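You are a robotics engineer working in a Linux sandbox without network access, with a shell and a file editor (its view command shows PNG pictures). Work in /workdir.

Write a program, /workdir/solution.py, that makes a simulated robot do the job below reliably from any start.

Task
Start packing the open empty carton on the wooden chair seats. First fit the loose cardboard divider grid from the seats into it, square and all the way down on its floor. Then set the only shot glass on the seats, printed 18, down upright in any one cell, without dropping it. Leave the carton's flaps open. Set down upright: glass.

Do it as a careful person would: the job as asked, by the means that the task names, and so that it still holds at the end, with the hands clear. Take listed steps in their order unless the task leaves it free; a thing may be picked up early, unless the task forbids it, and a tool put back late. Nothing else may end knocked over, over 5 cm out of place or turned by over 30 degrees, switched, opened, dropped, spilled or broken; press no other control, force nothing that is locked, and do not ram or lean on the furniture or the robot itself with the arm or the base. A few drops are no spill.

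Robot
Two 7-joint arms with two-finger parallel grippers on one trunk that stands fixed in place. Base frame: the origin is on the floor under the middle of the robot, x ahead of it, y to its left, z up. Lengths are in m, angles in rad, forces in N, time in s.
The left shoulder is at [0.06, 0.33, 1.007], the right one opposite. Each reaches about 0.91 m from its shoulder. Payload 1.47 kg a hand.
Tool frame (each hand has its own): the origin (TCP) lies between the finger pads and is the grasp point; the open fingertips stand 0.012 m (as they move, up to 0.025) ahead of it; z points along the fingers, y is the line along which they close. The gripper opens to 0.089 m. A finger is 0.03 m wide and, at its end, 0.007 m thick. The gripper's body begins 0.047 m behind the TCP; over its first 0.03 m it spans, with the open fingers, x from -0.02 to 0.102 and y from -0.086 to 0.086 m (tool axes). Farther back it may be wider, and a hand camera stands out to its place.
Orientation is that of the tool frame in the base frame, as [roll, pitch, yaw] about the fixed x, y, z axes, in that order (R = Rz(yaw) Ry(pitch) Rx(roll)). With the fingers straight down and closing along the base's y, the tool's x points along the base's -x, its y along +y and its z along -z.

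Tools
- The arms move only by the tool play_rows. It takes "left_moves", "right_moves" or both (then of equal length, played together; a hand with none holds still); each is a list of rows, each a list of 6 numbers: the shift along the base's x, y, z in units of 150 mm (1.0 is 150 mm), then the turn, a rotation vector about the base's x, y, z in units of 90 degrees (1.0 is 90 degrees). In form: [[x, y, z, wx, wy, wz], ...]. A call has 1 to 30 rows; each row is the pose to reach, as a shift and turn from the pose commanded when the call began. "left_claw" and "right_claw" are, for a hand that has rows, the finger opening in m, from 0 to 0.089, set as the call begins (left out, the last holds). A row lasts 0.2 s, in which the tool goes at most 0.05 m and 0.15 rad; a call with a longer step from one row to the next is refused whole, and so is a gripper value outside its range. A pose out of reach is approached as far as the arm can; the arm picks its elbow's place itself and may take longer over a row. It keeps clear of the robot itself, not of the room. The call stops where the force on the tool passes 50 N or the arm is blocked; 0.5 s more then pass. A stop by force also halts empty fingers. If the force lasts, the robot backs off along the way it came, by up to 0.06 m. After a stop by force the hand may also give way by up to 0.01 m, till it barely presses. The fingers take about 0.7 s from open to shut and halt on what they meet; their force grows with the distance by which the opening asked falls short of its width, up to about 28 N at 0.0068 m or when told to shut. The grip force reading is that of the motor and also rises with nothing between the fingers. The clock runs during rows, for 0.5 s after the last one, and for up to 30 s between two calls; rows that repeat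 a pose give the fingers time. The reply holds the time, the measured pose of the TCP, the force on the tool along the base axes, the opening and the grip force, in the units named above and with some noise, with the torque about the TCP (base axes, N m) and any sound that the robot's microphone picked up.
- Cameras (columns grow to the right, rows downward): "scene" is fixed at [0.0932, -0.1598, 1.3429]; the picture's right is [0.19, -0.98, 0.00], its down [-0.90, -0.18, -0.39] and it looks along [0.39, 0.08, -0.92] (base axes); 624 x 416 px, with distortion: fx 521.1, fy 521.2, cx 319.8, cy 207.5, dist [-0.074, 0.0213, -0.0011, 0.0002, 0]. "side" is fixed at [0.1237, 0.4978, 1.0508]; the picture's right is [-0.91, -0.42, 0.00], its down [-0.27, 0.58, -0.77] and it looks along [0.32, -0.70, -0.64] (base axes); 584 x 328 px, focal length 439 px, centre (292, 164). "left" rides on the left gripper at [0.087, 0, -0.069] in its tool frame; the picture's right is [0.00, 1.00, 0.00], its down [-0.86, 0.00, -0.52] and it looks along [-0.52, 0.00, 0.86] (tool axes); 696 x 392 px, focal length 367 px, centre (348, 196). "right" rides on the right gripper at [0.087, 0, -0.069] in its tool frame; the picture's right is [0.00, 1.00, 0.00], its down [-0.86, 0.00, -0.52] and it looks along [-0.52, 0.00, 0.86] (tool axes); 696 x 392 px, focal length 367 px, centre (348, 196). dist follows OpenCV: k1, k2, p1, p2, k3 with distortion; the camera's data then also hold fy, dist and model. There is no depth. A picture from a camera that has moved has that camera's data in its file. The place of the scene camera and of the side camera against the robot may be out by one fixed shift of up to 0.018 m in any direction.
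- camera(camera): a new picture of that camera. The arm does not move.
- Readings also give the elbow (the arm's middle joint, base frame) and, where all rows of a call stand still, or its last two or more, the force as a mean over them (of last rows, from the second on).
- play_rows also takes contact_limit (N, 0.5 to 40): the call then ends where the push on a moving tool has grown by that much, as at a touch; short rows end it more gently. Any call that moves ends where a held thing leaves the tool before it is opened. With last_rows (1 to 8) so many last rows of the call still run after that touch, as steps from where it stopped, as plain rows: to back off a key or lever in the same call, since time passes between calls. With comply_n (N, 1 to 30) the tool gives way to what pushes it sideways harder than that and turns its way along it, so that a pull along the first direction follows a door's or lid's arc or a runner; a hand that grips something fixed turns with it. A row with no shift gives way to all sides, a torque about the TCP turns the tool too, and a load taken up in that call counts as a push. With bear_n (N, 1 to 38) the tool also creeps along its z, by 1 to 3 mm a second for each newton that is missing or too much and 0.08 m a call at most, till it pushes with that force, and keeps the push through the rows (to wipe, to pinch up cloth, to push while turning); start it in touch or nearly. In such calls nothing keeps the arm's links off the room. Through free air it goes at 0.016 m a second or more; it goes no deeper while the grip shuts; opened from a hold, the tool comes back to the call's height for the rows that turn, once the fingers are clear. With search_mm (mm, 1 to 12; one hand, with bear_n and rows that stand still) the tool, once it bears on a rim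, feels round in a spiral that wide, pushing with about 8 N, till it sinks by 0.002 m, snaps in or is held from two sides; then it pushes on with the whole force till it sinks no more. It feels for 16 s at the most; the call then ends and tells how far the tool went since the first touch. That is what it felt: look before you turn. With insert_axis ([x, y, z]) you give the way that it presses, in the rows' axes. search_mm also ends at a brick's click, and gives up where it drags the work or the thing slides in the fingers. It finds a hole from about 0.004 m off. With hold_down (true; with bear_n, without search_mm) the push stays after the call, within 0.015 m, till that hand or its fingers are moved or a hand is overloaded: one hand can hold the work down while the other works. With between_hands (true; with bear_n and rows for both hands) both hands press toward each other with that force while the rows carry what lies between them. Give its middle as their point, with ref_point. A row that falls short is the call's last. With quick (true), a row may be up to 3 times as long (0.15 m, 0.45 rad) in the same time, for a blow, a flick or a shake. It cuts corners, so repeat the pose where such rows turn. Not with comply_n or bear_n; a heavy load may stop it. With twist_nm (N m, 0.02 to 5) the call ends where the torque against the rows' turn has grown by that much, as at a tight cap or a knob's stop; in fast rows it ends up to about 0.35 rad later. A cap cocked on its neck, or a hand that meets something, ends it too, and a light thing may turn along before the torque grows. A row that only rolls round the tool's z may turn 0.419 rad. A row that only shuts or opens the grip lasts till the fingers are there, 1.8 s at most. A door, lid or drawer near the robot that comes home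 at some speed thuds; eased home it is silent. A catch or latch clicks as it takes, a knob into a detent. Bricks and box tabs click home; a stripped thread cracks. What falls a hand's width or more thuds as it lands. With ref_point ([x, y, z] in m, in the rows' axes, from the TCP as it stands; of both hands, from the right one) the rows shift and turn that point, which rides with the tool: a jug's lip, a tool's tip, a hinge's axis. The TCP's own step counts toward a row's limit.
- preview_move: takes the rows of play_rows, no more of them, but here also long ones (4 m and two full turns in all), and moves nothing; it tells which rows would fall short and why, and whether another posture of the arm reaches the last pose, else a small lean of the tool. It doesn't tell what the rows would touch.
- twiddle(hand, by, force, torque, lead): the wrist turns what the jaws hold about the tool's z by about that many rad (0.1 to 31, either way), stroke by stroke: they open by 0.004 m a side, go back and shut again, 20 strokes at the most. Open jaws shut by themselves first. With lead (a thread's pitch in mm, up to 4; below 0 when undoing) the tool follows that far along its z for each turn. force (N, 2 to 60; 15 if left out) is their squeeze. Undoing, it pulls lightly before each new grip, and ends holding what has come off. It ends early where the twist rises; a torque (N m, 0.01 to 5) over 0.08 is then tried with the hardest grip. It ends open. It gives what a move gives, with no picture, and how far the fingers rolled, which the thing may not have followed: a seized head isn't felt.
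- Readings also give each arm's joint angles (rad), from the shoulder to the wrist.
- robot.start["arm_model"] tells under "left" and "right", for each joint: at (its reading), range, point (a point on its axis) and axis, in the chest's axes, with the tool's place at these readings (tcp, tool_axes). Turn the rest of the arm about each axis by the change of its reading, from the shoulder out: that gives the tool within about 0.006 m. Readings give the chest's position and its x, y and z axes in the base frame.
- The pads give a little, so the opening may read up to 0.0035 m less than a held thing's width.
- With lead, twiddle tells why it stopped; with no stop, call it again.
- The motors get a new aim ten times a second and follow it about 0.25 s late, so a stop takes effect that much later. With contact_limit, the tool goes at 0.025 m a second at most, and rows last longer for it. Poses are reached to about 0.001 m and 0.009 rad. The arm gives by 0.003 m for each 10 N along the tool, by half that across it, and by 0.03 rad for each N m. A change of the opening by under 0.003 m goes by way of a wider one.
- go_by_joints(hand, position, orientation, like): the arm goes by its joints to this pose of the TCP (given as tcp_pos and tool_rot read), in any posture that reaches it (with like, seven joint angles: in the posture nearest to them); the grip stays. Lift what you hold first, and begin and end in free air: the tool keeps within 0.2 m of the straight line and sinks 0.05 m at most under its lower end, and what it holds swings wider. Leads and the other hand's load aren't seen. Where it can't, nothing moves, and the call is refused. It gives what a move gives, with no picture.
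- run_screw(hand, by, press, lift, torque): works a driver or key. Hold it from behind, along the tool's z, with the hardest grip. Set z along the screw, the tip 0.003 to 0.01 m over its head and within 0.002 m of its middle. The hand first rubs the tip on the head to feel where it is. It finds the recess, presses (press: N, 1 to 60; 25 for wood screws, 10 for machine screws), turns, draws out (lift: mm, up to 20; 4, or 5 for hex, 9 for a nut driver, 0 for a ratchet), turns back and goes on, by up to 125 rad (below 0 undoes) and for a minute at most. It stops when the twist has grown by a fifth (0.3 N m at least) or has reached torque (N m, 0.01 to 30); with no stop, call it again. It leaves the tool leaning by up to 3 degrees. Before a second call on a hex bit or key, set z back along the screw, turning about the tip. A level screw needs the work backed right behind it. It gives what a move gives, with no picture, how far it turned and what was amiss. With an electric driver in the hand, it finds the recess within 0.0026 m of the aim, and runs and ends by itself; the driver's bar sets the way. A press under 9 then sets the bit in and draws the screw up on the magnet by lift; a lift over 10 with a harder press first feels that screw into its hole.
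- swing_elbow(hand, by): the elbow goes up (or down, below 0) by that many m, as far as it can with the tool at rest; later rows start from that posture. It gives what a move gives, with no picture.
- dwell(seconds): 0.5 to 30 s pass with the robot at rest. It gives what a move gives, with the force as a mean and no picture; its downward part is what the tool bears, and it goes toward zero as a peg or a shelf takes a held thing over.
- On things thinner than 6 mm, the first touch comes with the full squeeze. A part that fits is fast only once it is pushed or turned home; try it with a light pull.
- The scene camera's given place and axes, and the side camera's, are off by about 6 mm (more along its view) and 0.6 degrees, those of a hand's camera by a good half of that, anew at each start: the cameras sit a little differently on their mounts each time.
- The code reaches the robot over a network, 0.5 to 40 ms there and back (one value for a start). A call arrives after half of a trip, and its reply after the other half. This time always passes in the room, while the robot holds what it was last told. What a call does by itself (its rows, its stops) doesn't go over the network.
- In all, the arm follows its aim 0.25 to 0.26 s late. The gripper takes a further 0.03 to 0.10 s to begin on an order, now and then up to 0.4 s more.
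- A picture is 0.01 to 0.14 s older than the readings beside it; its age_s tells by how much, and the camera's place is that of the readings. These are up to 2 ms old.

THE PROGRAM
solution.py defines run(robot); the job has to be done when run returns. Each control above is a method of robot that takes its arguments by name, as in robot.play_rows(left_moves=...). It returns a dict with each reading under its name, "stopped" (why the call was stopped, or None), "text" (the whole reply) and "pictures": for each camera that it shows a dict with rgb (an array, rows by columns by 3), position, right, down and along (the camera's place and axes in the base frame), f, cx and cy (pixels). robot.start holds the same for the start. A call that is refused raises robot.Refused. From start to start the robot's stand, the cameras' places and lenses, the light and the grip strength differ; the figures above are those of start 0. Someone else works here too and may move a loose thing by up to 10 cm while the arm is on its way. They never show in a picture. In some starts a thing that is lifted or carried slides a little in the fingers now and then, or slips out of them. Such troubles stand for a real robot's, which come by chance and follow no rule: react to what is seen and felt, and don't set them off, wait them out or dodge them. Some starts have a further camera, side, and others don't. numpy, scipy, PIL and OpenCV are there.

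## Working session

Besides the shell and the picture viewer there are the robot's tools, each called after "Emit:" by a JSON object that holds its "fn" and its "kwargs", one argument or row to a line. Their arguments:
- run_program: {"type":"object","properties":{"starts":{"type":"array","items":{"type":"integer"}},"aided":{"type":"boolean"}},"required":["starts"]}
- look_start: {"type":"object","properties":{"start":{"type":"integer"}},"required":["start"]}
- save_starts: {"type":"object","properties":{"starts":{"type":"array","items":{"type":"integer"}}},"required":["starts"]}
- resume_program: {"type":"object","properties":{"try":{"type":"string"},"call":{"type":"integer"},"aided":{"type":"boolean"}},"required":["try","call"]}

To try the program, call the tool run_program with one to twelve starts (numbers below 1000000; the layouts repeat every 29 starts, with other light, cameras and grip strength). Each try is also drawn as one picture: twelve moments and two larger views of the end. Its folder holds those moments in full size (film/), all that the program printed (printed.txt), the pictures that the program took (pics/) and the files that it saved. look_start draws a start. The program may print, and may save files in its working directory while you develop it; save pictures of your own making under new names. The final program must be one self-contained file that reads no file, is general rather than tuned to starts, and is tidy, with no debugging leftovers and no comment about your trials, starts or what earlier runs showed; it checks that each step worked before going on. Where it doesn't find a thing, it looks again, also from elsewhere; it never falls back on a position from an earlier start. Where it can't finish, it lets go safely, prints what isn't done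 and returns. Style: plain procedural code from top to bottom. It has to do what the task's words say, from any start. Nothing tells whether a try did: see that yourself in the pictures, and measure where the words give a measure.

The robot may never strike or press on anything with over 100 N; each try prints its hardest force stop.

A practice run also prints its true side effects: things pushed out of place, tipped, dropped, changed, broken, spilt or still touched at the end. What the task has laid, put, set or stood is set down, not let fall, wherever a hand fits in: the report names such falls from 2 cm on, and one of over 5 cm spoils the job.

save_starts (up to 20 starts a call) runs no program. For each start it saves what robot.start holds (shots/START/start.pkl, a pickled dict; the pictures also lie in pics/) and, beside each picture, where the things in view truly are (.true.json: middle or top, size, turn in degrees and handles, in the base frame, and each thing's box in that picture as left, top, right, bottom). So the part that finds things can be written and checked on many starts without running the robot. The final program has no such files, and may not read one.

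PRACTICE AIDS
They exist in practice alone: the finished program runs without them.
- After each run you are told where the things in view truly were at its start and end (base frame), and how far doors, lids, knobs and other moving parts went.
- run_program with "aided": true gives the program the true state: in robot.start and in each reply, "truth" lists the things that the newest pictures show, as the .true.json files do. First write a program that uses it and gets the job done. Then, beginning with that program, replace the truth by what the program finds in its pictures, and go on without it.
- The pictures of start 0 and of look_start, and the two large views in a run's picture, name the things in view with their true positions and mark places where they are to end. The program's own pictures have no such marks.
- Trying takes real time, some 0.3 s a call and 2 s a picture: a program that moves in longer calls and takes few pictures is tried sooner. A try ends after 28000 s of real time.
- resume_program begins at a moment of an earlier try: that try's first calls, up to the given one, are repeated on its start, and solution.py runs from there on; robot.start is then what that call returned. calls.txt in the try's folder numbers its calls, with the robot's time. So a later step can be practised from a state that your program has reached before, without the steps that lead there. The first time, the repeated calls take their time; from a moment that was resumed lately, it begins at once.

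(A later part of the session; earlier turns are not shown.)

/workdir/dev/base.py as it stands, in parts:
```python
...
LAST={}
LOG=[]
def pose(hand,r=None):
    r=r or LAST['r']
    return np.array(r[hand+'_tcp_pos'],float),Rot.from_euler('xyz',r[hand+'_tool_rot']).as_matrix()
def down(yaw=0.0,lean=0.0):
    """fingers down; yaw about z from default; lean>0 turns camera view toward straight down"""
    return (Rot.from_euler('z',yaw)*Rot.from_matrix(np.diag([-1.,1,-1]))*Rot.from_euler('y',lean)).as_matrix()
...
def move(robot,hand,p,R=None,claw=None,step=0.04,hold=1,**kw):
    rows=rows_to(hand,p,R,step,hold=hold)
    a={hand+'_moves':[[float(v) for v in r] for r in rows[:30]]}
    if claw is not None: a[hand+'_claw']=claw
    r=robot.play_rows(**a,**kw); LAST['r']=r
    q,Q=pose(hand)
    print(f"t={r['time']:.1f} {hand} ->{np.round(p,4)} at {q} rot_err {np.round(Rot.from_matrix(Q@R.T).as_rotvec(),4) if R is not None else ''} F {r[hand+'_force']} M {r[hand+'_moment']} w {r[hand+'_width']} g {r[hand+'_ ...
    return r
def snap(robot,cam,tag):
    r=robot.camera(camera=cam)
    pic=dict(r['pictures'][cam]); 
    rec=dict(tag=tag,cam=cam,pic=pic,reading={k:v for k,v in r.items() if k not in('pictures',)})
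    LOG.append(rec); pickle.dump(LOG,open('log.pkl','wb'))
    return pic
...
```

Emit:
{"fn": "run_program", "kwargs": {
  "starts": [0],
  "aided": true
}}

```text
start 0: the program ran to its end; ended at 68 s after 84 calls; force stops 0; side effects: none; picture: runs/004_start0/film.png
truly, at the start (base frame, m): divider middle [0.45, -0.19, 0.41], turned 180.0 degrees; carton A top [0.45, 0.07, 0.385], turned 180.0 degrees; glass middle [0.37, -0.37, 0.413], turned 180.0 degrees; ring light head middle [0.552, -0.385, 0.813], turned to 0.0 degrees (shut -55.0, open 8.0); ring light middle [0.578, -0.358, 0.556], turned 180.0 degrees; carton a far dust flap middle [0.568, 0.07, 0.468], turned to 112.0 degrees (shut 0.0, open 125.0); right wooden chair middle [0.56, -0.289, 0.495], turned 178.0 degrees; carton a narrow flap middle [0.45, 0.184, 0.463], turned to 160.0 degrees (shut 0.0, open 170.0); carton a wide flap middle [0.45, -0.061, 0.469], turned to 160.4 degrees (shut 0.0, open 170.0); ring light power button middle [0.534, -0.372, 0.406], slid to -0.0 (shut 0.0, open 0.002); carton a near dust flap middle [0.332, 0.07, 0.468], turned to 112.0 degrees (shut 0.0, open 125.0); left wooden chair middle [0.578, 0.134, 0.495], turned 178.0 degrees; carton middle [0.45, 0.07, 0.416], turned 180.0 degrees; smallest bag pack middle [0.633, 0.275, 0.438]; small flat carton middle [0.441, -0.672, 0.71], turned 178.0 degrees; short bag pack middle [0.62, 0.27, 0.422], turned -94.0 degrees
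truly, at the end (base frame, m): divider middle [0.45, -0.19, 0.41], turned 180.0 degrees; carton A top [0.45, 0.07, 0.385], turned 180.0 degrees; glass middle [0.37, -0.37, 0.413], turned 180.0 degrees; carton a near dust flap middle [0.332, 0.07, 0.468], turned to 112.0 degrees (shut 0.0, open 125.0); carton a far dust flap middle [0.568, 0.07, 0.468], turned to 112.0 degrees (shut 0.0, open 125.0); carton a narrow flap middle [0.45, 0.184, 0.463], turned to 160.0 degrees (shut 0.0, open 170.0); carton a wide flap middle [0.45, -0.061, 0.469], turned to 160.4 degrees (shut 0.0, open 170.0); carton middle [0.45, 0.07, 0.416], turned 180.0 degrees; left wooden chair middle [0.578, 0.134, 0.495], turned 178.0 degrees; short bag pack middle [0.62, 0.27, 0.422], turned -94.0 degrees; smallest bag pack middle [0.633, 0.275, 0.438]; medium bag pack middle [0.61, 0.267, 0.406], turned -88.0 degrees; long bag pack middle [0.606, 0.265, 0.39], turned -92.0 degrees; right wooden chair middle [0.56, -0.289, 0.495], turned 178.0 degrees
truly, parts that move: ring light head turns from -55 (shut) to 8 (open) degrees: 0 at the start, 0 to 0 on the way, 0 at the end; carton a far dust flap turns from 0 (shut) to 125 (open) degrees: 112 at the start, 112 to 112 on the way, 112 at the end; carton a narrow flap turns from 0 (shut) to 170 (open) degrees: 160 at the start, 160 to 160 on the way, 160 at the end; carton a wide flap turns from 0 (shut) to 170 (open) degrees: 160.4 at the start, 160.4 to 160.4 on the way, 160.4 at the end; ring light power button slides from 0 (shut) to 2 (open) mm: -0 at the start, -0 to -0 on the way, -0 at the end; carton a near dust flap turns from 0 (shut) to 125 (open) degrees: 112 at the start, 112 to 112 on the way, 112 at the end
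t [-3.  -0.4  2.2] J [0.75, 1.119, 0.045, 1.646, -0.115, 0.38, -0.695] F None
t=55.6 d[-0.  -0.4 -0. ] w[0. 0. 0.] at [450.8  71.4 551. ] rot [-2.  -0.4  2.2] J [0.75, 1.119, 0.045, 1.646, -0.115, 0.38, -0.695] F None
t=56.4 d[-0.  -0.4 -0. ] w[0. 0. 0.] at [450.9  70.4 550.9] rot [-3.  -0.4  2.2] J [0.749, 1.119, 0.045, 1.648, -0.115, 0.379, -0.696] F None
t=57.1 d[-0.  -0.4 -0. ] w[0. 0. 0.] at [449.7  70.3 551. ] rot [-2.  -0.4  2.2] J [0.75, 1.117, 0.045, 1.653, -0.115, 0.377, -0.695] F None
t=57.8 d[-0.  -0.4 -0. ] w[0. 0. 0.] at [450.2  69.1 551. ] rot [-2.  -0.4  2.2] J [0.749, 1.115, 0.045, 1.655, -0.115, 0.375, -0.696] F None
t=58.5 d[0.  0.  0.4] w[0. 0. 0.] at [450.1  69.2 551. ] rot [-2.  -0.4  2.2] J [0.749, 1.115, 0.045, 1.655, -0.115, 0.375, -0.696] F None
t=59.3 d[0.  0.  0.4] w[0. 0. 0.] at [450.2  69.4 552.2] rot [-2.  -0.4  2.2] J [0.747, 1.112, 0.045, 1.658, -0.115, 0.377, -0.696] F None
t=60.0 d[0.  0.  0.4] w[0. 0. 0.] at [450.1  69.3 552.1] rot [-3.  -0.4  2.2] J [0.749, 1.112, 0.045, 1.656, -0.115, 0.377, -0.696] F None
t=60.7 d[0.  0.  0.4] w[0. 0. 0.] at [450.1  69.4 552.1] rot [-2.  -0.4  2.2] J [0.749, 1.112, 0.045, 1.656, -0.115, 0.377, -0.696] F None
t=61.4 d[-0.  -0.  -0.4] w[0. 0. 0.] at [450.1  69.3 552.1] rot [-2.  -0.4  2.2] J [0.749, 1.112, 0.045, 1.656, -0.115, 0.377, -0.696] F None
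t=62.2 d[-0.  -0.  -0.4] w[0. 0. 0.] at [450.1  69.2 551. ] rot [-3.  -0.4  2.2] J [0.749, 1.115, 0.045, 1.655, -0.115, 0.375, -0.696] F None
t=62.9 d[-0.  -0.  -0.4] w[0. 0. 0.] at [450.2  69.3 551.1] rot [-2.  -0.4  2.2] J [0.749, 1.115, 0.045, 1.655, -0.115, 0.375, -0.696] F None
t=63.6 d[-0.  -0.  -0.4] w[0. 0. 0.] at [451.1  69.4 550. ] rot [-3.  -0.4  2.2] J [0.747, 1.121, 0.045, 1.648, -0.117, 0.377, -0.698] F None
t=64.3 d[  0.   0. -10.] w[0. 0. 0.] at [451.2  68.6 540.3] rot [-2.  -0.4  2.2] J [0.747, 1.147, 0.044, 1.63, -0.119, 0.368, -0.696] F None
t=65.1 d[  0.   0. -10.] w[0. 0. 0.] at [451.9  69.5 530.3] rot [-2.  -0.4  2.2] J [0.749, 1.18, 0.044, 1.602, -0.119, 0.363, -0.696] F None
t=65.8 d[  0.   0. -10.] w[0. 0. 0.] at [451.5  69.1 520.2] rot [-2.  -0.4  2.2] J [0.749, 1.21, 0.042, 1.581, -0.12, 0.354, -0.695] F None
t=66.7 d[  0.   0. -10.] w[0. 0. 0.] at [451.4  68.9 510.2] rot [-2.  -0.4  2.2] J [0.749, 1.239, 0.042, 1.555, -0.122, 0.351, -0.695] F None
t=68.0 right ->[0.45 0.07 0.6 ] at [0.4492 0.0699 0.6006] rot_err [ 0.     -0.0036  0.0002] F [-0.4, -0.7, 0.4] M [-0.01, -0.02, -0.05] w 0.0888 g 0.0 stop None pics []
```

```bash
cd /workdir; sed -n 4,66p runs/004_start0/printed.txt | cut -d' ' -f2- | sed 's/ F None//; s/  */ /g' | cut -c1-130
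```

```text
right ->[0.45 0.07 0.55] at [0.4504 0.0693 0.5509] rot_err [-0.002 0.0004 0.0002] F [-0.7, -0.1, -0.8] M [0.02, 0.0, 0.05] w 0.088
d[0. 0. 0.] w[0. 0. 0.] at [450.4 69.2 551.1] rot [-2. 0.4 2.2] J [0.749, 1.115, 0.044, 1.655, -0.112, 0.375, -0.698] F [-0.2, 0.0
d[0. 0. 0.] w[0. 0. 0.] at [450.4 69.2 551.1] rot [-2. 0.4 2.2] J [0.749, 1.115, 0.044, 1.655, -0.112, 0.377, -0.698] F [0.02, -0.
d[0. 0. 0.] w[0. 0. 0.] at [450.3 69.2 551. ] rot [-2. 0.4 2.2] J [0.749, 1.115, 0.044, 1.655, -0.112, 0.377, -0.698] F [0.0, -0.1
d[0. 0. 0.] w[2. 0. 0.] at [450.3 69.1 550.1] rot [-3. 0.4 2.2] J [0.749, 1.119, 0.044, 1.651, -0.113, 0.375, -0.698]
d[0. 0. 0.] w[2. 0. 0.] at [450.9 69. 551.6] rot [5. 0.6 0.2] J [0.74, 1.114, 0.051, 1.66, -0.112, 0.367, -0.705]
d[0. 0. 0.] w[2. 0. 0.] at [450.4 69.1 551.4] rot [5. 1.6 2.2] J [0.74, 1.115, 0.051, 1.66, -0.112, 0.367, -0.705]
d[0. 0. 0.] w[2. 0. 0.] at [450.4 69.1 551.4] rot [5. 1.6 2.2] J [0.74, 1.115, 0.051, 1.66, -0.112, 0.367, -0.705]
d[0. 0. 0.] w[2. 0. 0.] at [450.4 69.1 551.4] rot [5. 1.6 2.2] J [0.74, 1.115, 0.051, 1.66, -0.112, 0.367, -0.705]
d[0. 0. 0.] w[2. 0. 0.] at [450.4 69.2 551.4] rot [5. 1.6 2.2] J [0.74, 1.115, 0.051, 1.66, -0.112, 0.367, -0.705]
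d[0. 0. 0.] w[-2. -0. -0.] at [451.4 69. 550.1] rot [5. 1.6 2.2] J [0.74, 1.119, 0.051, 1.653, -0.112, 0.368, -0.707]
d[0. 0. 0.] w[-2. -0. -0.] at [451.1 68.6 550.8] rot [5. 1.6 2.2] J [0.738, 1.115, 0.051, 1.658, -0.112, 0.367, -0.707]
d[0. 0. 0.] w[-2. -0. -0.] at [451.1 68.6 550.8] rot [5. 1.6 2.2] J [0.738, 1.115, 0.051, 1.658, -0.112, 0.367, -0.707]
d[0. 0. 0.] w[-2. -0. -0.] at [451. 69.4 550.8] rot [5. 1.6 2.2] J [0.74, 1.117, 0.051, 1.655, -0.112, 0.368, -0.705]
d[0. 0. 0.] w[-2. -0. -0.] at [451. 69.3 550.8] rot [5. 1.6 2.2] J [0.74, 1.117, 0.051, 1.655, -0.112, 0.368, -0.705]
d[0. 0. 0.] w[-2. -0. -0.] at [451.1 69.3 550.9] rot [-3. 0.4 2.2] J [0.749, 1.119, 0.044, 1.649, -0.113, 0.379, -0.698]
d[0. 0. 0.] w[-2. -0. -0.] at [451. 69.4 550.8] rot [-3. 0.4 2.2] J [0.749, 1.119, 0.044, 1.649, -0.113, 0.377, -0.698]
d[0. 0. 0.] w[-2. -0. -0.] at [451. 69.4 550.9] rot [-2. 0.4 2.2] J [0.749, 1.119, 0.044, 1.649, -0.113, 0.379, -0.698]
d[0. 0. 0.] w[2. 0. 0.] at [451. 69.4 550.9] rot [-2. 0.4 2.2] J [0.749, 1.119, 0.044, 1.649, -0.113, 0.379, -0.698]
d[0. 0. 0.] w[2. 0. 0.] at [451. 69.4 550.9] rot [-2. 0.4 2.2] J [0.749, 1.119, 0.044, 1.649, -0.113, 0.377, -0.698]
d[0. 0. 0.] w[0. 2. 0.] at [451. 69.4 550.9] rot [-2. 0.4 2.2] J [0.749, 1.119, 0.044, 1.649, -0.113, 0.377, -0.698]
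d[0. 0. 0.] w[0. 2. 0.] at [449.9 69.3 550.7] rot [-2. 0.4 2.2] J [0.75, 1.117, 0.044, 1.655, -0.113, 0.375, -0.698]
d[0. 0. 0.] w[0. 2. 0.] at [450.1 69.3 550.8] rot [-2. 0.4 2.2] J [0.75, 1.117, 0.044, 1.655, -0.113, 0.375, -0.698]
d[0. 0. 0.] w[0. 2. 0.] at [450. 69.3 550.8] rot [-3. 0.4 2.2] J [0.75, 1.117, 0.044, 1.655, -0.113, 0.375, -0.698]
d[0. 0. 0.] w[0. 2. 0.] at [450.8 69.8 550.8] rot [-4. 8.6 1.2] J [0.742, 1.121, 0.051, 1.642, -0.112, 0.391, -0.703]
d[0. 0. 0.] w[0. 2. 0.] at [450.8 69.6 550.8] rot [-4. 8.6 1.2] J [0.744, 1.121, 0.051, 1.642, -0.112, 0.391, -0.703]
d[0. 0. 0.] w[-0. -2. -0.] at [450.8 69.6 550.8] rot [-4. 8.6 1.2] J [0.744, 1.121, 0.051, 1.642, -0.112, 0.391, -0.703]
d[0. 0. 0.] w[-0. -2. -0.] at [450.8 69.6 550.8] rot [-4. 8.6 1.2] J [0.744, 1.121, 0.051, 1.642, -0.112, 0.391, -0.703]
d[0. 0. 0.] w[-0. -2. -0.] at [450.9 69.4 550.8] rot [-4. -0.6 1.2] J [0.749, 1.117, 0.044, 1.651, -0.113, 0.377, -0.698]
d[0. 0. 0.] w[-0. -2. -0.] at [451.1 69.5 550.8] rot [-2. -0.6 1.2] J [0.749, 1.117, 0.044, 1.651, -0.113, 0.377, -0.698]
d[0. 0. 0.] w[-0. -2. -0.] at [451.1 69.4 550.8] rot [-4. -0.6 1.2] J [0.749, 1.117, 0.044, 1.651, -0.113, 0.377, -0.698]
d[0. 0. 0.] w[-0. -2. -0.] at [451.1 69.4 550.8] rot [-2. -0.6 1.2] J [0.749, 1.117, 0.044, 1.651, -0.113, 0.377, -0.698]
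d[0. 0. 0.] w[-0. -2. -0.] at [451.1 69.4 550.8] rot [-2. -0.6 1.2] J [0.749, 1.117, 0.044, 1.651, -0.113, 0.377, -0.698]
d[0. 0. 0.] w[-0. -2. -0.] at [450.8 69.4 551. ] rot [-2. -8.6 1.2] J [0.756, 1.115, 0.038, 1.66, -0.115, 0.365, -0.691]
d[0. 0. 0.] w[0. 2. 0.] at [450.3 69.7 551.7] rot [-2. -8.6 1.2] J [0.756, 1.112, 0.038, 1.662, -0.115, 0.365, -0.691]
d[0. 0. 0.] w[0. 2. 0.] at [450.5 69.5 551.6] rot [-2. 0.6 1.2] J [0.749, 1.115, 0.045, 1.655, -0.113, 0.377, -0.698]
d[0. 0. 0.] w[0. 0. 2.] at [450.9 69.2 550.7] rot [-2. 0.6 1.2] J [0.747, 1.117, 0.045, 1.651, -0.113, 0.377, -0.698]
d[0. 0. 0.] w[0. 0. 2.] at [450.9 69.2 550.8] rot [-2. 0.6 1.2] J [0.749, 1.117, 0.045, 1.651, -0.113, 0.377, -0.698]
d[0. 0. 0.] w[0. 0. 2.] at [450.8 69.2 550.8] rot [-4. 0.6 1.2] J [0.749, 1.117, 0.045, 1.651, -0.113, 0.377, -0.698]
d[0. 0. 0.] w[0. 0. 2.] at [450.9 69.2 550.8] rot [-2. 0.4 10.2] J [0.747, 1.117, 0.045, 1.651, -0.117, 0.377, -0.705]
d[0. 0. 0.] w[0. 0. 2.] at [450.9 69.2 550.8] rot [-2. 0.4 10.2] J [0.747, 1.117, 0.045, 1.651, -0.117, 0.377, -0.705]
d[0. 0. 0.] w[0. 0. 2.] at [450.9 69.2 550.8] rot [-4. 0.4 10.2] J [0.747, 1.117, 0.045, 1.651, -0.117, 0.377, -0.705]
d[0. 0. 0.] w[-0. -0. -2.] at [450.9 69.2 550.8] rot [-2. 0.4 10.2] J [0.747, 1.117, 0.045, 1.651, -0.117, 0.377, -0.705]
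d[0. 0. 0.] w[-0. -0. -2.] at [450.9 69.2 550.8] rot [-4. 0.4 10.2] J [0.747, 1.117, 0.045, 1.651, -0.117, 0.377, -0.705]
d[0. 0. 0.] w[-0. -0. -2.] at [450.9 69.2 550.8] rot [-2. 0.4 10.2] J [0.747, 1.117, 0.045, 1.651, -0.117, 0.377, -0.705]
d[0. 0. 0.] w[-0. -0. -2.] at [450.9 69.2 550.8] rot [-4. 0.4 10.2] J [0.747, 1.117, 0.045, 1.651, -0.117, 0.377, -0.705]
d[0. 0. 0.] w[-0. -0. -2.] at [450.9 69.2 550.8] rot [-3. -0.4 0.2] J [0.747, 1.117, 0.045, 1.651, -0.113, 0.377, -0.698]
d[0. 0. 0.] w[-0. -0. -2.] at [450.9 69.2 550.8] rot [-2. -0.4 2.2] J [0.747, 1.117, 0.045, 1.651, -0.115, 0.377, -0.698]
d[0. 0. 0.] w[-0. -0. -2.] at [450.9 69.2 550.8] rot [-3. -0.4 2.2] J [0.747, 1.117, 0.045, 1.651, -0.115, 0.377, -0.698]
d[0. 0. 0.] w[-0. -0. -2.] at [450.9 69.2 550.8] rot [-3. -0.4 2.2] J [0.747, 1.117, 0.045, 1.651, -0.115, 0.377, -0.698]
d[0. 0. 0.] w[0. 0. 2.] at [449.8 69.2 550.5] rot [-2. -0.4 2.2] J [0.749, 1.115, 0.044, 1.655, -0.115, 0.375, -0.696]
d[0. 0. 0.] w[0. 0. 2.] at [449.9 69.2 550.5] rot [-2. -0.4 2.2] J [0.749, 1.115, 0.044, 1.655, -0.115, 0.375, -0.696]
d[0.4 0. 0. ] w[0. 0. 0.] at [449.9 69.2 550.5] rot [-3. -0.4 2.2] J [0.749, 1.115, 0.044, 1.655, -0.115, 0.375, -0.696]
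d[0.4 0. 0. ] w[0. 0. 0.] at [450.8 70.4 550.7] rot [-3. -0.4 2.2] J [0.749, 1.119, 0.045, 1.648, -0.115, 0.38, -0.696]
d[0.4 0. 0. ] w[0. 0. 0.] at [450.7 70.3 550.7] rot [-3. -0.4 2.2] J [0.749, 1.119, 0.045, 1.648, -0.115, 0.379, -0.696]
d[0.4 0. 0. ] w[0. 0. 0.] at [451.2 69.2 550.9] rot [-2. -0.4 2.2] J [0.747, 1.117, 0.045, 1.651, -0.115, 0.377, -0.698]
d[-0.4 -0. -0. ] w[0. 0. 0.] at [451.2 69.4 551. ] rot [-2. -0.4 2.2] J [0.747, 1.117, 0.045, 1.651, -0.115, 0.379, -0.698]
d[-0.4 -0. -0. ] w[0. 0. 0.] at [451.1 69.2 549.7] rot [-3. -0.4 2.2] J [0.747, 1.121, 0.045, 1.648, -0.115, 0.377, -0.698]
d[-0.4 -0. -0. ] w[0. 0. 0.] at [451.1 69.3 549.9] rot [-2. -0.4 2.2] J [0.747, 1.121, 0.045, 1.648, -0.115, 0.377, -0.698]
d[-0.4 -0. -0. ] w[0. 0. 0.] at [450.1 69.1 550. ] rot [-3. -0.4 2.2] J [0.749, 1.119, 0.045, 1.653, -0.115, 0.375, -0.696]
d[0. 0.4 0. ] w[0. 0. 0.] at [450. 70.4 550.1] rot [-2. -0.4 2.2] J [0.75, 1.121, 0.045, 1.649, -0.115, 0.377, -0.695]
d[0. 0.4 0. ] w[0. 0. 0.] at [450. 70.1 550. ] rot [-3. -0.4 2.2] J [0.75, 1.121, 0.045, 1.649, -0.115, 0.377, -0.695]
d[0. 0.4 0. ] w[0. 0. 0.] at [450.8 71.6 551.1] rot [-2. -0.4 2.2] J [0.75, 1.119, 0.045, 1.644, -0.115, 0.382, -0.695]
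```

```bash
cd /workdir; cat > dev/e3.py <<'E'
def run(robot):
    LAST['r']=robot.start
    move(robot,'left',[0.45,0.30,0.72],down())
    move(robot,'right',[0.35,-0.25,0.68],down(0,0))
    move(robot,'right',[0.40,0.0,0.66],down(0,0))
    R=down(-np.pi/2)
    move(robot,'right',[0.45,0.03,0.55],R)
    for w in [0.0,0.02,0.04,0.05,0.06,0.07,0.089]:
        move(robot,'right',[0.45,0.03,0.425],R,claw=w,hold=4)
        r=move(robot,'right',[0.45,0.03,0.39],R,step=0.002,contact_limit=2.0)
        r=robot.dwell(seconds=0.6); LAST['r']=r
        print('TOUCH',w,r['right_tcp_pos'],r.get('right_mean force'),r['right_force'],r['right_width'])
        move(robot,'right',[0.45,0.03,0.425],R)
    move(robot,'right',[0.45,0.03,0.60],R)
E
cat dev/base.py dev/e3.py > solution.py
```

```text
(no output)
```

Emit:
{"fn": "run_program", "kwargs": {
  "starts": [0]
}}

```text
start 0: the program ran to its end; ended at 56 s after 33 calls; force stops 0; side effects: none; picture: runs/005_start0/film.png
truly, at the start (base frame, m): divider middle [0.45, -0.19, 0.41], turned 180.0 degrees; carton A top [0.45, 0.07, 0.385], turned 180.0 degrees; glass middle [0.37, -0.37, 0.413], turned 180.0 degrees; ring light head middle [0.552, -0.385, 0.813], turned to 0.0 degrees (shut -55.0, open 8.0); ring light middle [0.578, -0.358, 0.556], turned 180.0 degrees; carton a far dust flap middle [0.568, 0.07, 0.468], turned to 112.0 degrees (shut 0.0, open 125.0); right wooden chair middle [0.56, -0.289, 0.495], turned 178.0 degrees; carton a narrow flap middle [0.45, 0.184, 0.463], turned to 160.0 degrees (shut 0.0, open 170.0); carton a wide flap middle [0.45, -0.061, 0.469], turned to 160.4 degrees (shut 0.0, open 170.0); ring light power button middle [0.534, -0.372, 0.406], slid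 to -0.0 (shut 0.0, open 0.002); carton a near dust flap middle [0.332, 0.07, 0.468], turned to 112.0 degrees (shut 0.0, open 125.0); left wooden chair middle [0.578, 0.134, 0.495], turned 178.0 degrees; carton middle [0.45, 0.07, 0.416], turned 180.0 degrees; smallest bag pack middle [0.633, 0.275, 0.438]; small flat carton middle [0.441, -0.672, 0.71], turned 178.0 degrees; short bag pack middle [0.62, 0.27, 0.422], turned -94.0 degrees
truly, at the end (base frame, m): divider middle [0.45, -0.19, 0.41], turned 180.0 degrees; carton A top [0.451, 0.071, 0.385], turned -180.0 degrees; glass middle [0.37, -0.37, 0.413], turned 180.0 degrees; carton a wide flap middle [0.451, -0.06, 0.469], turned to 160.6 degrees (shut 0.0, open 170.0); carton a near dust flap middle [0.333, 0.071, 0.468], turned to 112.0 degrees (shut 0.0, open 125.0); carton a far dust flap middle [0.569, 0.071, 0.468], turned to 112.0 degrees (shut 0.0, open 125.0); carton middle [0.451, 0.071, 0.416], turned -180.0 degrees; carton a narrow flap middle [0.451, 0.185, 0.463], turned to 160.1 degrees (shut 0.0, open 170.0); left wooden chair middle [0.578, 0.134, 0.495], turned 178.0 degrees; smallest bag pack middle [0.633, 0.275, 0.438]; short bag pack middle [0.62, 0.27, 0.422], turned -94.0 degrees; medium bag pack middle [0.61, 0.267, 0.406], turned -88.0 degrees; long bag pack middle [0.606, 0.265, 0.39], turned -92.0 degrees; right wooden chair middle [0.56, -0.289, 0.495], turned 178.0 degrees
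truly, parts that move: ring light head turns from -55 (shut) to 8 (open) degrees: 0 at the start, 0 to 0 on the way, 0 at the end; carton a far dust flap turns from 0 (shut) to 125 (open) degrees: 112 at the start, 112 to 112 on the way, 112 at the end; carton a narrow flap turns from 0 (shut) to 170 (open) degrees: 160 at the start, 160 to 160.1 on the way, 160.1 at the end; carton a wide flap turns from 0 (shut) to 170 (open) degrees: 160.4 at the start, 160.4 to 160.6 on the way, 160.6 at the end; ring light power button slides from 0 (shut) to 2 (open) mm: -0 at the start, -0 to -0 on the way, -0 at the end; carton a near dust flap turns from 0 (shut) to 125 (open) degrees: 112 at the start, 112 to 112 on the way, 112 at the end
 at [0.4503 0.0301 0.4249] rot_err [ 0.005  -0.0076  0.0002] F [0.0, 0.3, 0.1] M [-0.04, 0.01, 0.0] w 0.0502 g 0.0 stop None pics []
t=35.7 right ->[0.45  0.03  0.425] at [0.4503 0.0301 0.4249] rot_err [0.004  0.0016 0.0002] F [-1.0, -0.6, -0.2] M [0.0, 0.01, 0.02] w 0.0599 g 0.2 stop None pics []
t=38.6 right ->[0.45 0.03 0.39] at [0.4497 0.0299 0.4062] rot_err [0.004  0.0016 0.0002] F [0.1, 0.6, 1.3] M [-0.03, -0.01, -0.02] w 0.0599 g 0.1 stop stopped in row 12 (right hand): the force on the tool changed by as much as was asked; the commanded pose now lies on the row's line, as far along as the tool got pics []
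TOUCH 0.06 [0.4498, 0.0299, 0.4062] [-0.01, 0.25, 0.68] [0.2, 1.6, 0.6] 0.0599
t=40.6 right ->[0.45  0.03  0.425] at [0.4504 0.0297 0.4264] rot_err [-0.005  -0.0016  0.0002] F [0.1, 1.0, -0.1] M [0.0, 0.0, 0.0] w 0.0599 g 0.0 stop None pics []
t=42.1 right ->[0.45  0.03  0.425] at [0.4499 0.0305 0.4239] rot_err [-0.005  -0.0006  0.0002] F [0.7, 0.3, -0.9] M [0.01, -0.05, 0.0] w 0.07 g 0.0 stop None pics []
t=45.1 right ->[0.45 0.03 0.39] at [0.4499 0.0298 0.4035] rot_err [0.003  0.0016 0.0002] F [-0.1, 0.2, 1.0] M [-0.01, -0.06, -0.01] w 0.07 g 0.0 stop stopped in row 12 (right hand): the force on the tool changed by as much as was asked; the commanded pose now lies on the row's line, as far along as the tool got pics []
TOUCH 0.07 [0.45, 0.0298, 0.4035] [-0.43, 0.12, 0.89] [-0.6, 0.5, 1.1] 0.07
t=47.1 right ->[0.45  0.03  0.425] at [0.4489 0.0292 0.4242] rot_err [0.003  0.0016 0.0002] F [-0.2, -0.1, 0.5] M [-0.02, 0.02, 0.01] w 0.07 g 0.0 stop None pics []
t=48.6 right ->[0.45  0.03  0.425] at [0.4504 0.0307 0.4253] rot_err [-0.005   0.0006  0.0002] F [1.1, 0.0, -0.6] M [0.0, 0.0, 0.04] w 0.0889 g 0.0 stop None pics []
t=52.5 right ->[0.45 0.03 0.39] at [0.4506 0.0306 0.397 ] rot_err [ 0.002  -0.0004  0.0002] F [1.5, 0.7, 1.2] M [-0.01, -0.03, -0.03] w 0.0889 g 0.1 stop stopped in row 17 (right hand): the force on the tool changed by as much as was asked; the commanded pose now lies on the row's line, as far along as the tool got pics []
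TOUCH 0.089 [0.4507, 0.0307, 0.3971] [-0.4, -0.19, 0.71] [-0.4, -0.8, 0.6] 0.0889
t=54.6 right ->[0.45  0.03  0.425] at [0.4497 0.0294 0.4259] rot_err [-0.005   0.0004 -0.0008] F [0.0, 0.2, -0.3] M [0.03, 0.01, 0.02] w 0.0889 g 0.1 stop None pics []
t=56.3 right ->[0.45 0.03 0.6 ] at [0.4503 0.0269 0.5993] rot_err [-0.002   0.0016  0.0002] F [0.0, -0.3, -0.7] M [-0.01, 0.02, 0.0] w 0.0889 g 0.0 stop None pics []
```

```bash
cd /workdir; grep -B1 TOUCH runs/005_start0/printed.txt | cut -c1-260
```

```text
t=13.7 right ->[0.45 0.03 0.39] at [0.4507 0.0305 0.4094] rot_err [-0.002   0.0016  0.0002] F [-0.1, 0.6, 1.1] M [-0.01, 0.0, -0.01] w 0.0 g 22.5 stop stopped in row 10 (right hand): the force on the tool changed by as much as was asked; the commanded pose now
TOUCH 0.0 [0.4498, 0.0302, 0.4093] [0.21, -0.39, 0.21] [0.2, -0.7, 0.2] 0.0
--
t=19.7 right ->[0.45 0.03 0.39] at [0.4497 0.0304 0.4102] rot_err [ 0.     -0.0016  0.0002] F [-0.4, -0.9, 0.8] M [0.02, 0.05, 0.0] w 0.0202 g 0.0 stop stopped in row 10 (right hand): the force on the tool changed by as much as was asked; the commanded pose no
TOUCH 0.02 [0.4505, 0.0314, 0.4103] [-0.08, -0.14, 0.2] [-0.4, -0.4, -0.3] 0.0202
--
t=25.8 right ->[0.45 0.03 0.39] at [0.45   0.0294 0.4093] rot_err [-0.005   0.0004  0.0002] F [-0.2, 0.1, 0.7] M [0.0, 0.0, 0.04] w 0.04 g 0.2 stop stopped in row 10 (right hand): the force on the tool changed by as much as was asked; the commanded pose now li
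TOUCH 0.04 [0.45, 0.0295, 0.4093] [-0.05, -0.18, 0.33] [-0.1, -0.3, -0.7] 0.04
--
t=32.2 right ->[0.45 0.03 0.39] at [0.4489 0.0311 0.4076] rot_err [-0.005  -0.0004  0.0002] F [-1.3, -0.3, 0.9] M [0.02, -0.04, 0.01] w 0.0502 g 0.0 stop stopped in row 11 (right hand): the force on the tool changed by as much as was asked; the commanded pose 
TOUCH 0.05 [0.4489, 0.0311, 0.4076] [0.25, 0.15, 0.33] [-0.9, 0.1, -0.2] 0.0502
--
t=38.6 right ->[0.45 0.03 0.39] at [0.4497 0.0299 0.4062] rot_err [0.004  0.0016 0.0002] F [0.1, 0.6, 1.3] M [-0.03, -0.01, -0.02] w 0.0599 g 0.1 stop stopped in row 12 (right hand): the force on the tool changed by as much as was asked; the commanded pose now
TOUCH 0.06 [0.4498, 0.0299, 0.4062] [-0.01, 0.25, 0.68] [0.2, 1.6, 0.6] 0.0599
--
t=45.1 right ->[0.45 0.03 0.39] at [0.4499 0.0298 0.4035] rot_err [0.003  0.0016 0.0002] F [-0.1, 0.2, 1.0] M [-0.01, -0.06, -0.01] w 0.07 g 0.0 stop stopped in row 12 (right hand): the force on the tool changed by as much as was asked; the commanded pose now 
TOUCH 0.07 [0.45, 0.0298, 0.4035] [-0.43, 0.12, 0.89] [-0.6, 0.5, 1.1] 0.07
--
t=52.5 right ->[0.45 0.03 0.39] at [0.4506 0.0306 0.397 ] rot_err [ 0.002  -0.0004  0.0002] F [1.5, 0.7, 1.2] M [-0.01, -0.03, -0.03] w 0.0889 g 0.1 stop stopped in row 17 (right hand): the force on the tool changed by as much as was asked; the commanded pose 
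TOUCH 0.089 [0.4507, 0.0307, 0.3971] [-0.4, -0.19, 0.71] [-0.4, -0.8, 0.6] 0.0889
```

```bash
cd /workdir; cat > dev/e4.py <<'E'
def tip(w): return np.interp(w,[0,0.02,0.04,0.05,0.06,0.07,0.089],[0.0245,0.025,0.024,0.0227,0.021,0.0185,0.012])
KN={}
def upd(r):
    for x in r.get('truth') or []:
        if x['name'] in('divider','glass','carton','ring light'):
            v=(x['centre'],x['yaw'],x['tilt'])
            if KN.get(x['name'])!=v: print('   TRUTH',x['name'],v)
            KN[x['name']]=v
def mv(robot,p,R,**kw):
    r=move(robot,'right',p,R,**kw); upd(r); return r
def see(robot,tag,cam='right'):
    snap(robot,cam,tag); LOG[-1]['state']={k:v for k,v in LAST['r'].items() if k!='pictures'}; pickle.dump(LOG,open('log.pkl','wb')); upd(LOG[-1]['reading'])
def P(n): return np.array(KN[n][0])
def Y(n): return np.radians((KN[n][1]+90)%180-90)
def run(robot):
    LAST['r']=robot.start; upd(robot.start)
    move(robot,'left',[0.42,0.33,0.72],down())
    p,_=pose('right')
    mv(robot,[0.33,p[1],0.68],down())
    mv(robot,[0.33,-0.25,0.70],down()); see(robot,'survey1')
    mv(robot,[0.34,0.0,0.70],down()); see(robot,'survey2')
    C=P('carton');D=P('divider')
    mv(robot,[C[0]-0.07,C[1],0.63],down(0,0.15)); see(robot,'carton1')
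    mv(robot,[C[0],C[1]+0.06,0.63],down(-np.pi/2,0.15)); see(robot,'carton2')
    mv(robot,[D[0]-0.07,D[1]+0.02,0.60],down(0,0.0)); see(robot,'div1')
    D=P('divider');R=down(-np.pi/2+Y('divider'))
    mv(robot,[D[0],D[1]+0.02,0.56],R,claw=0.025); see(robot,'div2')
    D=P('divider');R=down(-np.pi/2+Y('divider'))
    mv(robot,[D[0],D[1],0.49],R); see(robot,'div3')
    D=P('divider');R=down(-np.pi/2+Y('divider'))
    mv(robot,[D[0],D[1],0.475],R)
    zg=0.438-0.022+0.025
    mv(robot,[D[0],D[1],zg],R,step=0.005,contact_limit=4)
    mv(robot,[D[0],D[1],zg],R,claw=0.0,hold=3); see(robot,'gripped')
    mv(robot,[D[0],D[1]-0.012,zg+0.01],R,step=0.01)
    mv(robot,[D[0],D[1]-0.012,zg+0.125],R,step=0.025); see(robot,'lifted')
    C=P('carton');R=down(-np.pi/2+Y('carton'))
    mv(robot,[C[0],C[1],zg+0.125],R,step=0.025); see(robot,'over1')
    C=P('carton');R=down(-np.pi/2+Y('carton'))
    mv(robot,[C[0],C[1],zg+0.085],R,step=0.025); see(robot,'over2')
    C=P('carton');R=down(-np.pi/2+Y('carton'))
    # tilt: the +x,+y corner lowest
    ref=np.array([C[0],C[1],0.452]); arm=np.array([0,0,zg-0.382])
    T=Rot.from_rotvec([-0.07,0.05,0]).as_matrix()
    def at(T,d): return ref+np.array(d)+T@arm, T@R
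    mv(robot,*at(T,[-0.002,-0.003,0.015]),step=0.01)
    mv(robot,*at(T,[-0.002,-0.003,0.0]),step=0.003,contact_limit=3)
    mv(robot,*at(T,[0.003,0.003,0.0]),step=0.002,contact_limit=5); see(robot,'tilted')
    I=np.eye(3)
    mv(robot,*at(I,[0.004,0.004,-0.008]),step=0.002,contact_limit=5); see(robot,'level')
    mv(robot,*at(I,[0.003,0.003,-0.075]),step=0.004,contact_limit=4); see(robot,'down')
    p,Q=pose('right')
    mv(robot,p,Q,claw=0.02,hold=3)
    mv(robot,p+[0,0,0.05],Q,step=0.015)
    mv(robot,p+[0,0.05,0.16],R,claw=0.089); see(robot,'check1')
    C=P('carton')
    mv(robot,[C[0]-0.06,C[1],0.60],down()); see(robot,'check2')
    G=P('glass')
    mv(robot,[0.35,-0.25,0.62],down()); see(robot,'glass0')
    G=P('glass')
    mv(robot,[G[0]-0.03,G[1],0.54],down()); see(robot,'glass1')
    G=P('glass')
    mv(robot,[G[0],G[1],0.485],down(),claw=0.07); see(robot,'glass2')
    G=P('glass'); over=0.006
    zg=0.444-over+tip(0.05)
    mv(robot,[G[0],G[1],zg],down(),step=0.005,contact_limit=3)
    mv(robot,[G[0],G[1],zg],down(),claw=0.0,hold=4); see(robot,'ggrip')
    mv(robot,[G[0],G[1],zg+0.02],down(),step=0.01); see(robot,'glift')
    mv(robot,[G[0],G[1],zg+0.12],down(),step=0.025)
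    D=P('divider'); T=np.array([D[0]-0.027,D[1]])
    mv(robot,[T[0],T[1],zg+0.12],down(),step=0.025); see(robot,'gover1')
    D=P('divider'); T=np.array([D[0]-0.027,D[1]])
    mv(robot,[T[0],T[1],zg+0.07],down(),step=0.02); see(robot,'gover2')
    mv(robot,[T[0],T[1],zg+0.02],down(),step=0.005,contact_limit=3); see(robot,'gin')
    mv(robot,[T[0],T[1],zg-0.005],down(),step=0.002,contact_limit=2); see(robot,'gdown')
    p,Q=pose('right')
    mv(robot,p,Q,claw=0.062,hold=3); see(robot,'grel')
    mv(robot,p+[-0.03,0,0.10],Q); see(robot,'end')
    see(robot,'end','scene')
E
sed -i 's/stop {r\[.stopped.\]} pics {list(r.get(.pictures.,{}))}/stop {(r["stopped"] or "")[:110]}/' dev/base.py
cat dev/base.py dev/e4.py > solution.py; python3 -c "import ast;ast.parse(open('solution.py').read())"
```

```text
(no output)
```

Emit:
{"fn": "run_program", "kwargs": {
  "starts": [0],
  "aided": true
}}

```text
start 0: the program ran to its end; ended at 75 s after 66 calls; force stops 2, the hardest at 50 N; side effects: none; picture: runs/006_start0/film.png
truly, at the start (base frame, m): divider middle [0.45, -0.19, 0.41], turned 180.0 degrees; carton A top [0.45, 0.07, 0.385], turned 180.0 degrees; glass middle [0.37, -0.37, 0.413], turned 180.0 degrees; ring light head middle [0.552, -0.385, 0.813], turned to 0.0 degrees (shut -55.0, open 8.0); ring light middle [0.578, -0.358, 0.556], turned 180.0 degrees; carton a far dust flap middle [0.568, 0.07, 0.468], turned to 112.0 degrees (shut 0.0, open 125.0); right wooden chair middle [0.56, -0.289, 0.495], turned 178.0 degrees; carton a narrow flap middle [0.45, 0.184, 0.463], turned to 160.0 degrees (shut 0.0, open 170.0); carton a wide flap middle [0.45, -0.061, 0.469], turned to 160.4 degrees (shut 0.0, open 170.0); ring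 light power button middle [0.534, -0.372, 0.406], slid to -0.0 (shut 0.0, open 0.002); carton a near dust flap middle [0.332, 0.07, 0.468], turned to 112.0 degrees (shut 0.0, open 125.0); left wooden chair middle [0.578, 0.134, 0.495], turned 178.0 degrees; carton middle [0.45, 0.07, 0.416], turned 180.0 degrees; smallest bag pack middle [0.633, 0.275, 0.438]; small flat carton middle [0.441, -0.672, 0.71], turned 178.0 degrees; short bag pack middle [0.62, 0.27, 0.422], turned -94.0 degrees
truly, at the end (base frame, m): divider middle [0.485, -0.248, 0.41], turned -180.0 degrees; carton A top [0.45, 0.07, 0.385], turned 180.0 degrees; glass middle [0.457, -0.249, 0.413], turned 180.0 degrees; carton a wide flap middle [0.45, -0.061, 0.469], turned to 160.4 degrees (shut 0.0, open 170.0); right wooden chair middle [0.56, -0.289, 0.495], turned 178.0 degrees; ring light middle [0.582, -0.35, 0.556], turned 173.0 degrees; carton a narrow flap middle [0.45, 0.184, 0.463], turned to 160.0 degrees (shut 0.0, open 170.0); ring light head middle [0.561, -0.376, 0.82], turned to -5.0 degrees (shut -55.0, open 8.0); carton a near dust flap middle [0.332, 0.07, 0.468], turned to 112.0 degrees (shut 0.0, open 125.0); carton middle [0.45, 0.07, 0.416], turned 180.0 degrees; smallest bag pack middle [0.633, 0.275, 0.438]; carton a far dust flap middle [0.568, 0.07, 0.468], turned to 112.0 degrees (shut 0.0, open 125.0); short bag pack middle [0.62, 0.27, 0.422], turned -94.0 degrees; medium bag pack middle [0.61, 0.267, 0.406], turned -88.0 degrees; long bag pack middle [0.606, 0.265, 0.39], turned -92.0 degrees; left wooden chair middle [0.578, 0.134, 0.495], turned 178.0 degrees
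truly, parts that move: ring light head turns from -55 (shut) to 8 (open) degrees: 0 at the start, -5 to 0.1 on the way, -5 at the end; carton a far dust flap turns from 0 (shut) to 125 (open) degrees: 112 at the start, 112 to 112 on the way, 112 at the end; carton a narrow flap turns from 0 (shut) to 170 (open) degrees: 160 at the start, 160 to 160 on the way, 160 at the end; carton a wide flap turns from 0 (shut) to 170 (open) degrees: 160.4 at the start, 160.4 to 160.4 on the way, 160.4 at the end; ring light power button slides from 0 (shut) to 2 (open) mm: -0 at the start, -0 to -0 on the way, -0 at the end; carton a near dust flap turns from 0 (shut) to 125 (open) degrees: 112 at the start, 112 to 112 on the way, 112 at the end; second cabinet door turns from 0 (shut) to 92 (open) degrees: 89.8 at the start, 89.8 to 89.8 on the way, 89.8 at the end; bottom cabinet door turns from 0 (shut) to 92 (open) degrees: -0 at the start, -0 to -0 on the way, -0 at the end
003  -0.0036] F [-0.1, 0.5, -0.3] M [0.04, -0.01, -0.03] w 0.0696 g 0.1 stop 
t=57.5 right ->[ 0.37   -0.37    0.4607] at [ 0.3694 -0.3701  0.4603] rot_err [ 0.0056 -0.002   0.0056] F [-0.2, -0.1, 0.0] M [-0.02, 0.01, 0.01] w 0.0696 g 0.0 stop 
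t=59.0 right ->[ 0.37   -0.37    0.4607] at [ 0.3703 -0.3697  0.4606] rot_err [-0.0036  0.006  -0.0036] F [-0.7, 0.5, -0.1] M [-0.02, 0.02, 0.01] w 0.0508 g 27.7 stop 
t=60.4 right ->[ 0.37   -0.37    0.4807] at [ 0.3693 -0.3717  0.4817] rot_err [-0.0016 -0.006   0.0036] F [0.4, 0.6, 0.0] M [-0.01, 0.04, -0.01] w 0.0508 g 28.0 stop 
   TRUTH glass ([0.369, -0.372, 0.434], -180.0, 1)
t=62.0 right ->[ 0.37   -0.37    0.5807] at [ 0.3706 -0.3695  0.5806] rot_err [-0.0004  0.005  -0.0056] F [0.1, 0.8, -0.9] M [0.0, 0.0, 0.01] w 0.0508 g 27.7 stop 
   TRUTH glass ([0.37, -0.369, 0.533], 180.0, 0)
t=64.0 right ->[ 0.457  -0.249   0.5807] at [ 0.4567 -0.2471  0.5818] rot_err [-0.0004 -0.      0.0056] F [-0.4, 0.6, -0.8] M [-0.02, -0.05, -0.01] w 0.0508 g 27.6 stop 
   TRUTH glass ([0.456, -0.247, 0.534], -180.0, 0)
   TRUTH ring light ([0.591, -0.351, 0.56], 173.0, 3)
t=65.4 right ->[ 0.457  -0.249   0.5307] at [ 0.4562 -0.2504  0.5284] rot_err [-0.0004  0.002  -0.0056] F [0.0, -0.5, -1.3] M [0.02, 0.0, 0.01] w 0.0508 g 27.5 stop 
   TRUTH divider ([0.484, -0.249, 0.41], -180.0, 0)
   TRUTH glass ([0.456, -0.25, 0.481], 180.0, 0)
   TRUTH ring light ([0.582, -0.35, 0.556], 173.0, 0)
t=68.2 right ->[ 0.457  -0.249   0.4807] at [ 0.4586 -0.249   0.4816] rot_err [ 0.0016 -0.005   0.0056] F [-0.2, -0.6, -1.0] M [-0.01, -0.01, -0.04] w 0.0508 g 28.1 stop 
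   TRUTH divider ([0.485, -0.248, 0.41], 180.0, 0)
   TRUTH glass ([0.459, -0.249, 0.434], -180.0, 1)
t=71.3 right ->[ 0.457  -0.249   0.4557] at [ 0.4575 -0.2489  0.4606] rot_err [ 0.0006  0.002  -0.0036] F [-0.9, 0.4, 1.3] M [-0.04, 0.01, 0.01] w 0.0508 g 27.6 stop stopped in row 12 (right hand): the force on the tool changed by as much as was asked; the commanded pose now 
   TRUTH divider ([0.485, -0.248, 0.41], -180.0, 0)
   TRUTH glass ([0.457, -0.249, 0.413], 180.0, 0)
   TRUTH ring light ([0.583, -0.35, 0.556], 173.0, 0)
t=73.0 right ->[ 0.4575 -0.2489  0.4606] at [ 0.4578 -0.2497  0.461 ] rot_err [0. 0. 0.] F [-0.2, 0.1, -0.4] M [0.01, 0.0, 0.02] w 0.0616 g 0.1 stop 
t=74.4 right ->[ 0.4275 -0.2489  0.5606] at [ 0.4265 -0.25    0.5612] rot_err [0. 0. 0.] F [-0.7, 1.1, -0.5] M [0.0, 0.0, -0.02] w 0.0616 g 0.1 stop 
   TRUTH ring light ([0.582, -0.35, 0.556], 173.0, 0)
```

```bash
cd /workdir; cat > short.sh <<'E'
#!/bin/bash
sed 's/rot_err \[[^]]*\]//; s/  */ /g; s/right //' "$1" | cut -c1-${2:-200}
E
chmod +x short.sh; ./short.sh runs/006_start0/printed.txt | head -42
```

```text
 TRUTH divider ([0.45, -0.19, 0.41], 180.0, 0)
 TRUTH glass ([0.37, -0.37, 0.413], 180.0, 0)
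 TRUTH ring light ([0.578, -0.358, 0.556], 180.0, 0)
 TRUTH carton ([0.45, 0.07, 0.416], 180.0, 0)
t=2.2 left ->[0.42 0.33 0.72] at [0.4197 0.3295 0.7201] F [0.0, 0.5, -0.2] M [0.02, -0.01, 0.01] w 0.0889 g 0.1 stop 
t=3.5 ->[ 0.33 -0.2852 0.68 ] at [ 0.3284 -0.286 0.6817] F [0.2, 0.3, 0.3] M [0.01, -0.02, -0.02] w 0.0888 g 0.1 stop 
t=4.7 ->[ 0.33 -0.25 0.7 ] at [ 0.3312 -0.2496 0.6983] F [-0.6, 0.0, -0.2] M [-0.02, 0.0, -0.03] w 0.0888 g 0.1 stop 
t=7.0 ->[0.34 0. 0.7 ] at [3.419e-01 6.000e-04 6.987e-01] F [-0.3, 0.6, -0.5] M [0.01, -0.02, -0.02] w 0.0888 g 0.0 stop 
t=8.3 ->[0.38 0.07 0.63] at [0.3798 0.069 0.631 ] F [-0.7, -0.5, 0.5] M [0.0, -0.03, 0.0] w 0.0888 g 0.0 stop 
t=11.9 ->[0.45 0.13 0.63] at [0.4487 0.1306 0.631 ] F [0.6, -0.3, 0.1] M [-0.01, 0.03, -0.02] w 0.0888 g 0.0 stop 
t=15.4 ->[ 0.38 -0.17 0.6 ] at [ 0.3794 -0.1704 0.6 ] F [-0.2, 0.0, 0.1] M [0.04, -0.03, -0.01] w 0.0888 g 0.1 stop 
t=19.0 ->[ 0.45 -0.17 0.56] at [ 0.4506 -0.1698 0.5595] F [0.6, -0.4, 0.7] M [0.01, -0.03, 0.0] w 0.0249 g 0.1 stop 
t=20.2 ->[ 0.45 -0.19 0.49] at [ 0.4507 -0.1913 0.4876] F [-0.5, -0.5, -0.4] M [-0.02, 0.0, -0.06] w 0.0249 g 0.0 stop 
 TRUTH divider ([0.466, -0.216, 0.41], -180.0, 0)
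 TRUTH divider ([0.468, -0.219, 0.41], -180.0, 0)
t=21.1 ->[ 0.468 -0.219 0.475] at [ 0.4682 -0.2186 0.4764] F [0.1, 0.4, 0.2] M [-0.02, -0.01, -0.02] w 0.0249 g 0.0 stop 
 TRUTH divider ([0.485, -0.247, 0.41], 180.0, 0)
t=22.7 ->[ 0.468 -0.219 0.441] at [ 0.4685 -0.2182 0.4631] F [-0.1, 0.3, 1.5] M [0.0, -0.02, 0.0] w 0.0249 g 0.0 stop stopped in row 5 (right hand): the force on the tool changed by as much as was ask
 TRUTH divider ([0.486, -0.247, 0.41], 180.0, 0)
t=23.5 ->[ 0.468 -0.219 0.441] at [ 0.4717 -0.2184 0.4627] F [0.2, 0.4, 0.1] M [0.0, -0.01, 0.02] w 0.0081 g 0.4 stop stopped in row 2 (right hand): the force on the tool passed its limit at 50 N (the
 TRUTH divider ([0.483, -0.247, 0.41], 180.0, 0)
t=25.0 ->[ 0.468 -0.231 0.451] at [ 0.474 -0.2215 0.4625] F [0.0, -1.4, 2.8] M [-0.07, -0.03, -0.04] w 0.0064 g 0.0 stop stopped in row 3 (right hand): the force on the tool passed its limit at 50 N (
 TRUTH divider ([0.484, -0.249, 0.41], 180.0, 0)
t=26.7 ->[ 0.468 -0.231 0.566] at [ 0.467 -0.2314 0.5654] F [-0.2, 0.0, 0.4] M [0.0, -0.01, 0.0] w 0.0064 g 0.1 stop 
t=30.1 ->[0.45 0.07 0.566] at [0.45 0.0695 0.5676] F [-0.1, 1.2, -0.4] M [0.02, -0.05, -0.04] w 0.0064 g 0.0 stop 
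t=31.3 ->[0.45 0.07 0.526] at [0.4522 0.0697 0.5234] F [-0.2, -0.1, 0.5] M [0.02, -0.02, 0.0] w 0.0064 g 0.0 stop 
t=32.4 ->[0.4509 0.0711 0.5258] at [0.4502 0.0714 0.5261] F [-1.0, 0.4, -1.5] M [-0.05, 0.0, 0.02] w 0.0064 g 0.1 stop 
t=34.3 ->[0.4509 0.0711 0.5108] at [0.4505 0.0717 0.5116] F [-0.8, 0.0, -0.5] M [0.04, 0.02, 0.0] w 0.0064 g 0.0 stop 
t=35.9 ->[0.4559 0.0771 0.5108] at [0.4556 0.0771 0.5108] F [0.9, 0.0, -0.7] M [0.0, 0.01, 0.0] w 0.0064 g 0.1 stop 
t=37.6 ->[0.454 0.074 0.503] at [0.455 0.0742 0.5033] F [-0.5, 0.7, -0.6] M [0.0, 0.01, 0.02] w 0.0064 g 0.0 stop 
t=41.8 ->[0.453 0.073 0.436] at [0.4526 0.0726 0.4354] F [-0.2, 0.1, 0.7] M [0.02, 0.02, 0.0] w 0.0064 g 0.0 stop 
t=43.4 ->[0.4526 0.0726 0.4354] at [0.4526 0.0726 0.4355] F [0.5, 0.0, -0.4] M [0.01, -0.02, 0.0] w 0.0196 g 0.2 stop 
t=44.9 ->[0.4526 0.0726 0.4854] at [0.452 0.0727 0.4853] F [0.1, -0.3, -0.5] M [-0.02, -0.03, -0.02] w 0.0196 g 0.0 stop 
t=46.5 ->[0.4526 0.1226 0.5954] at [0.4516 0.1221 0.5967] F [0.6, 0.0, 0.0] M [0.01, -0.02, 0.02] w 0.0883 g 0.0 stop 
t=50.1 ->[0.39 0.07 0.6 ] at [0.3907 0.0704 0.5993] F [0.6, 0.1, -0.1] M [-0.02, 0.0, -0.01] w 0.0883 g 0.1 stop 
t=52.6 ->[ 0.35 -0.25 0.62] at [ 0.3494 -0.2525 0.6193] F [0.5, 0.3, 0.1] M [-0.01, 0.02, -0.01] w 0.0883 g 0.0 stop 
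t=54.3 ->[ 0.34 -0.37 0.54] at [ 0.3402 -0.3668 0.539 ] F [0.2, 0.9, 0.2] M [-0.01, 0.03, -0.01] w 0.0883 g 0.0 stop 
t=55.5 ->[ 0.37 -0.37 0.485] at [ 0.3709 -0.3696 0.4859] F [-0.1, 0.5, -0.3] M [0.04, -0.01, -0.03] w 0.0696 g 0.1 stop 
t=57.5 ->[ 0.37 -0.37 0.4607] at [ 0.3694 -0.3701 0.4603] F [-0.2, -0.1, 0.0] M [-0.02, 0.01, 0.01] w 0.0696 g 0.0 stop 
t=59.0 ->[ 0.37 -0.37 0.4607] at [ 0.3703 -0.3697 0.4606] F [-0.7, 0.5, -0.1] M [-0.02, 0.02, 0.01] w 0.0508 g 27.7 stop 
t=60.4 ->[ 0.37 -0.37 0.4807] at [ 0.3693 -0.3717 0.4817] F [0.4, 0.6, 0.0] M [-0.01, 0.04, -0.01] w 0.0508 g 28.0 stop 
 TRUTH glass ([0.369, -0.372, 0.434], -180.0, 1)
```

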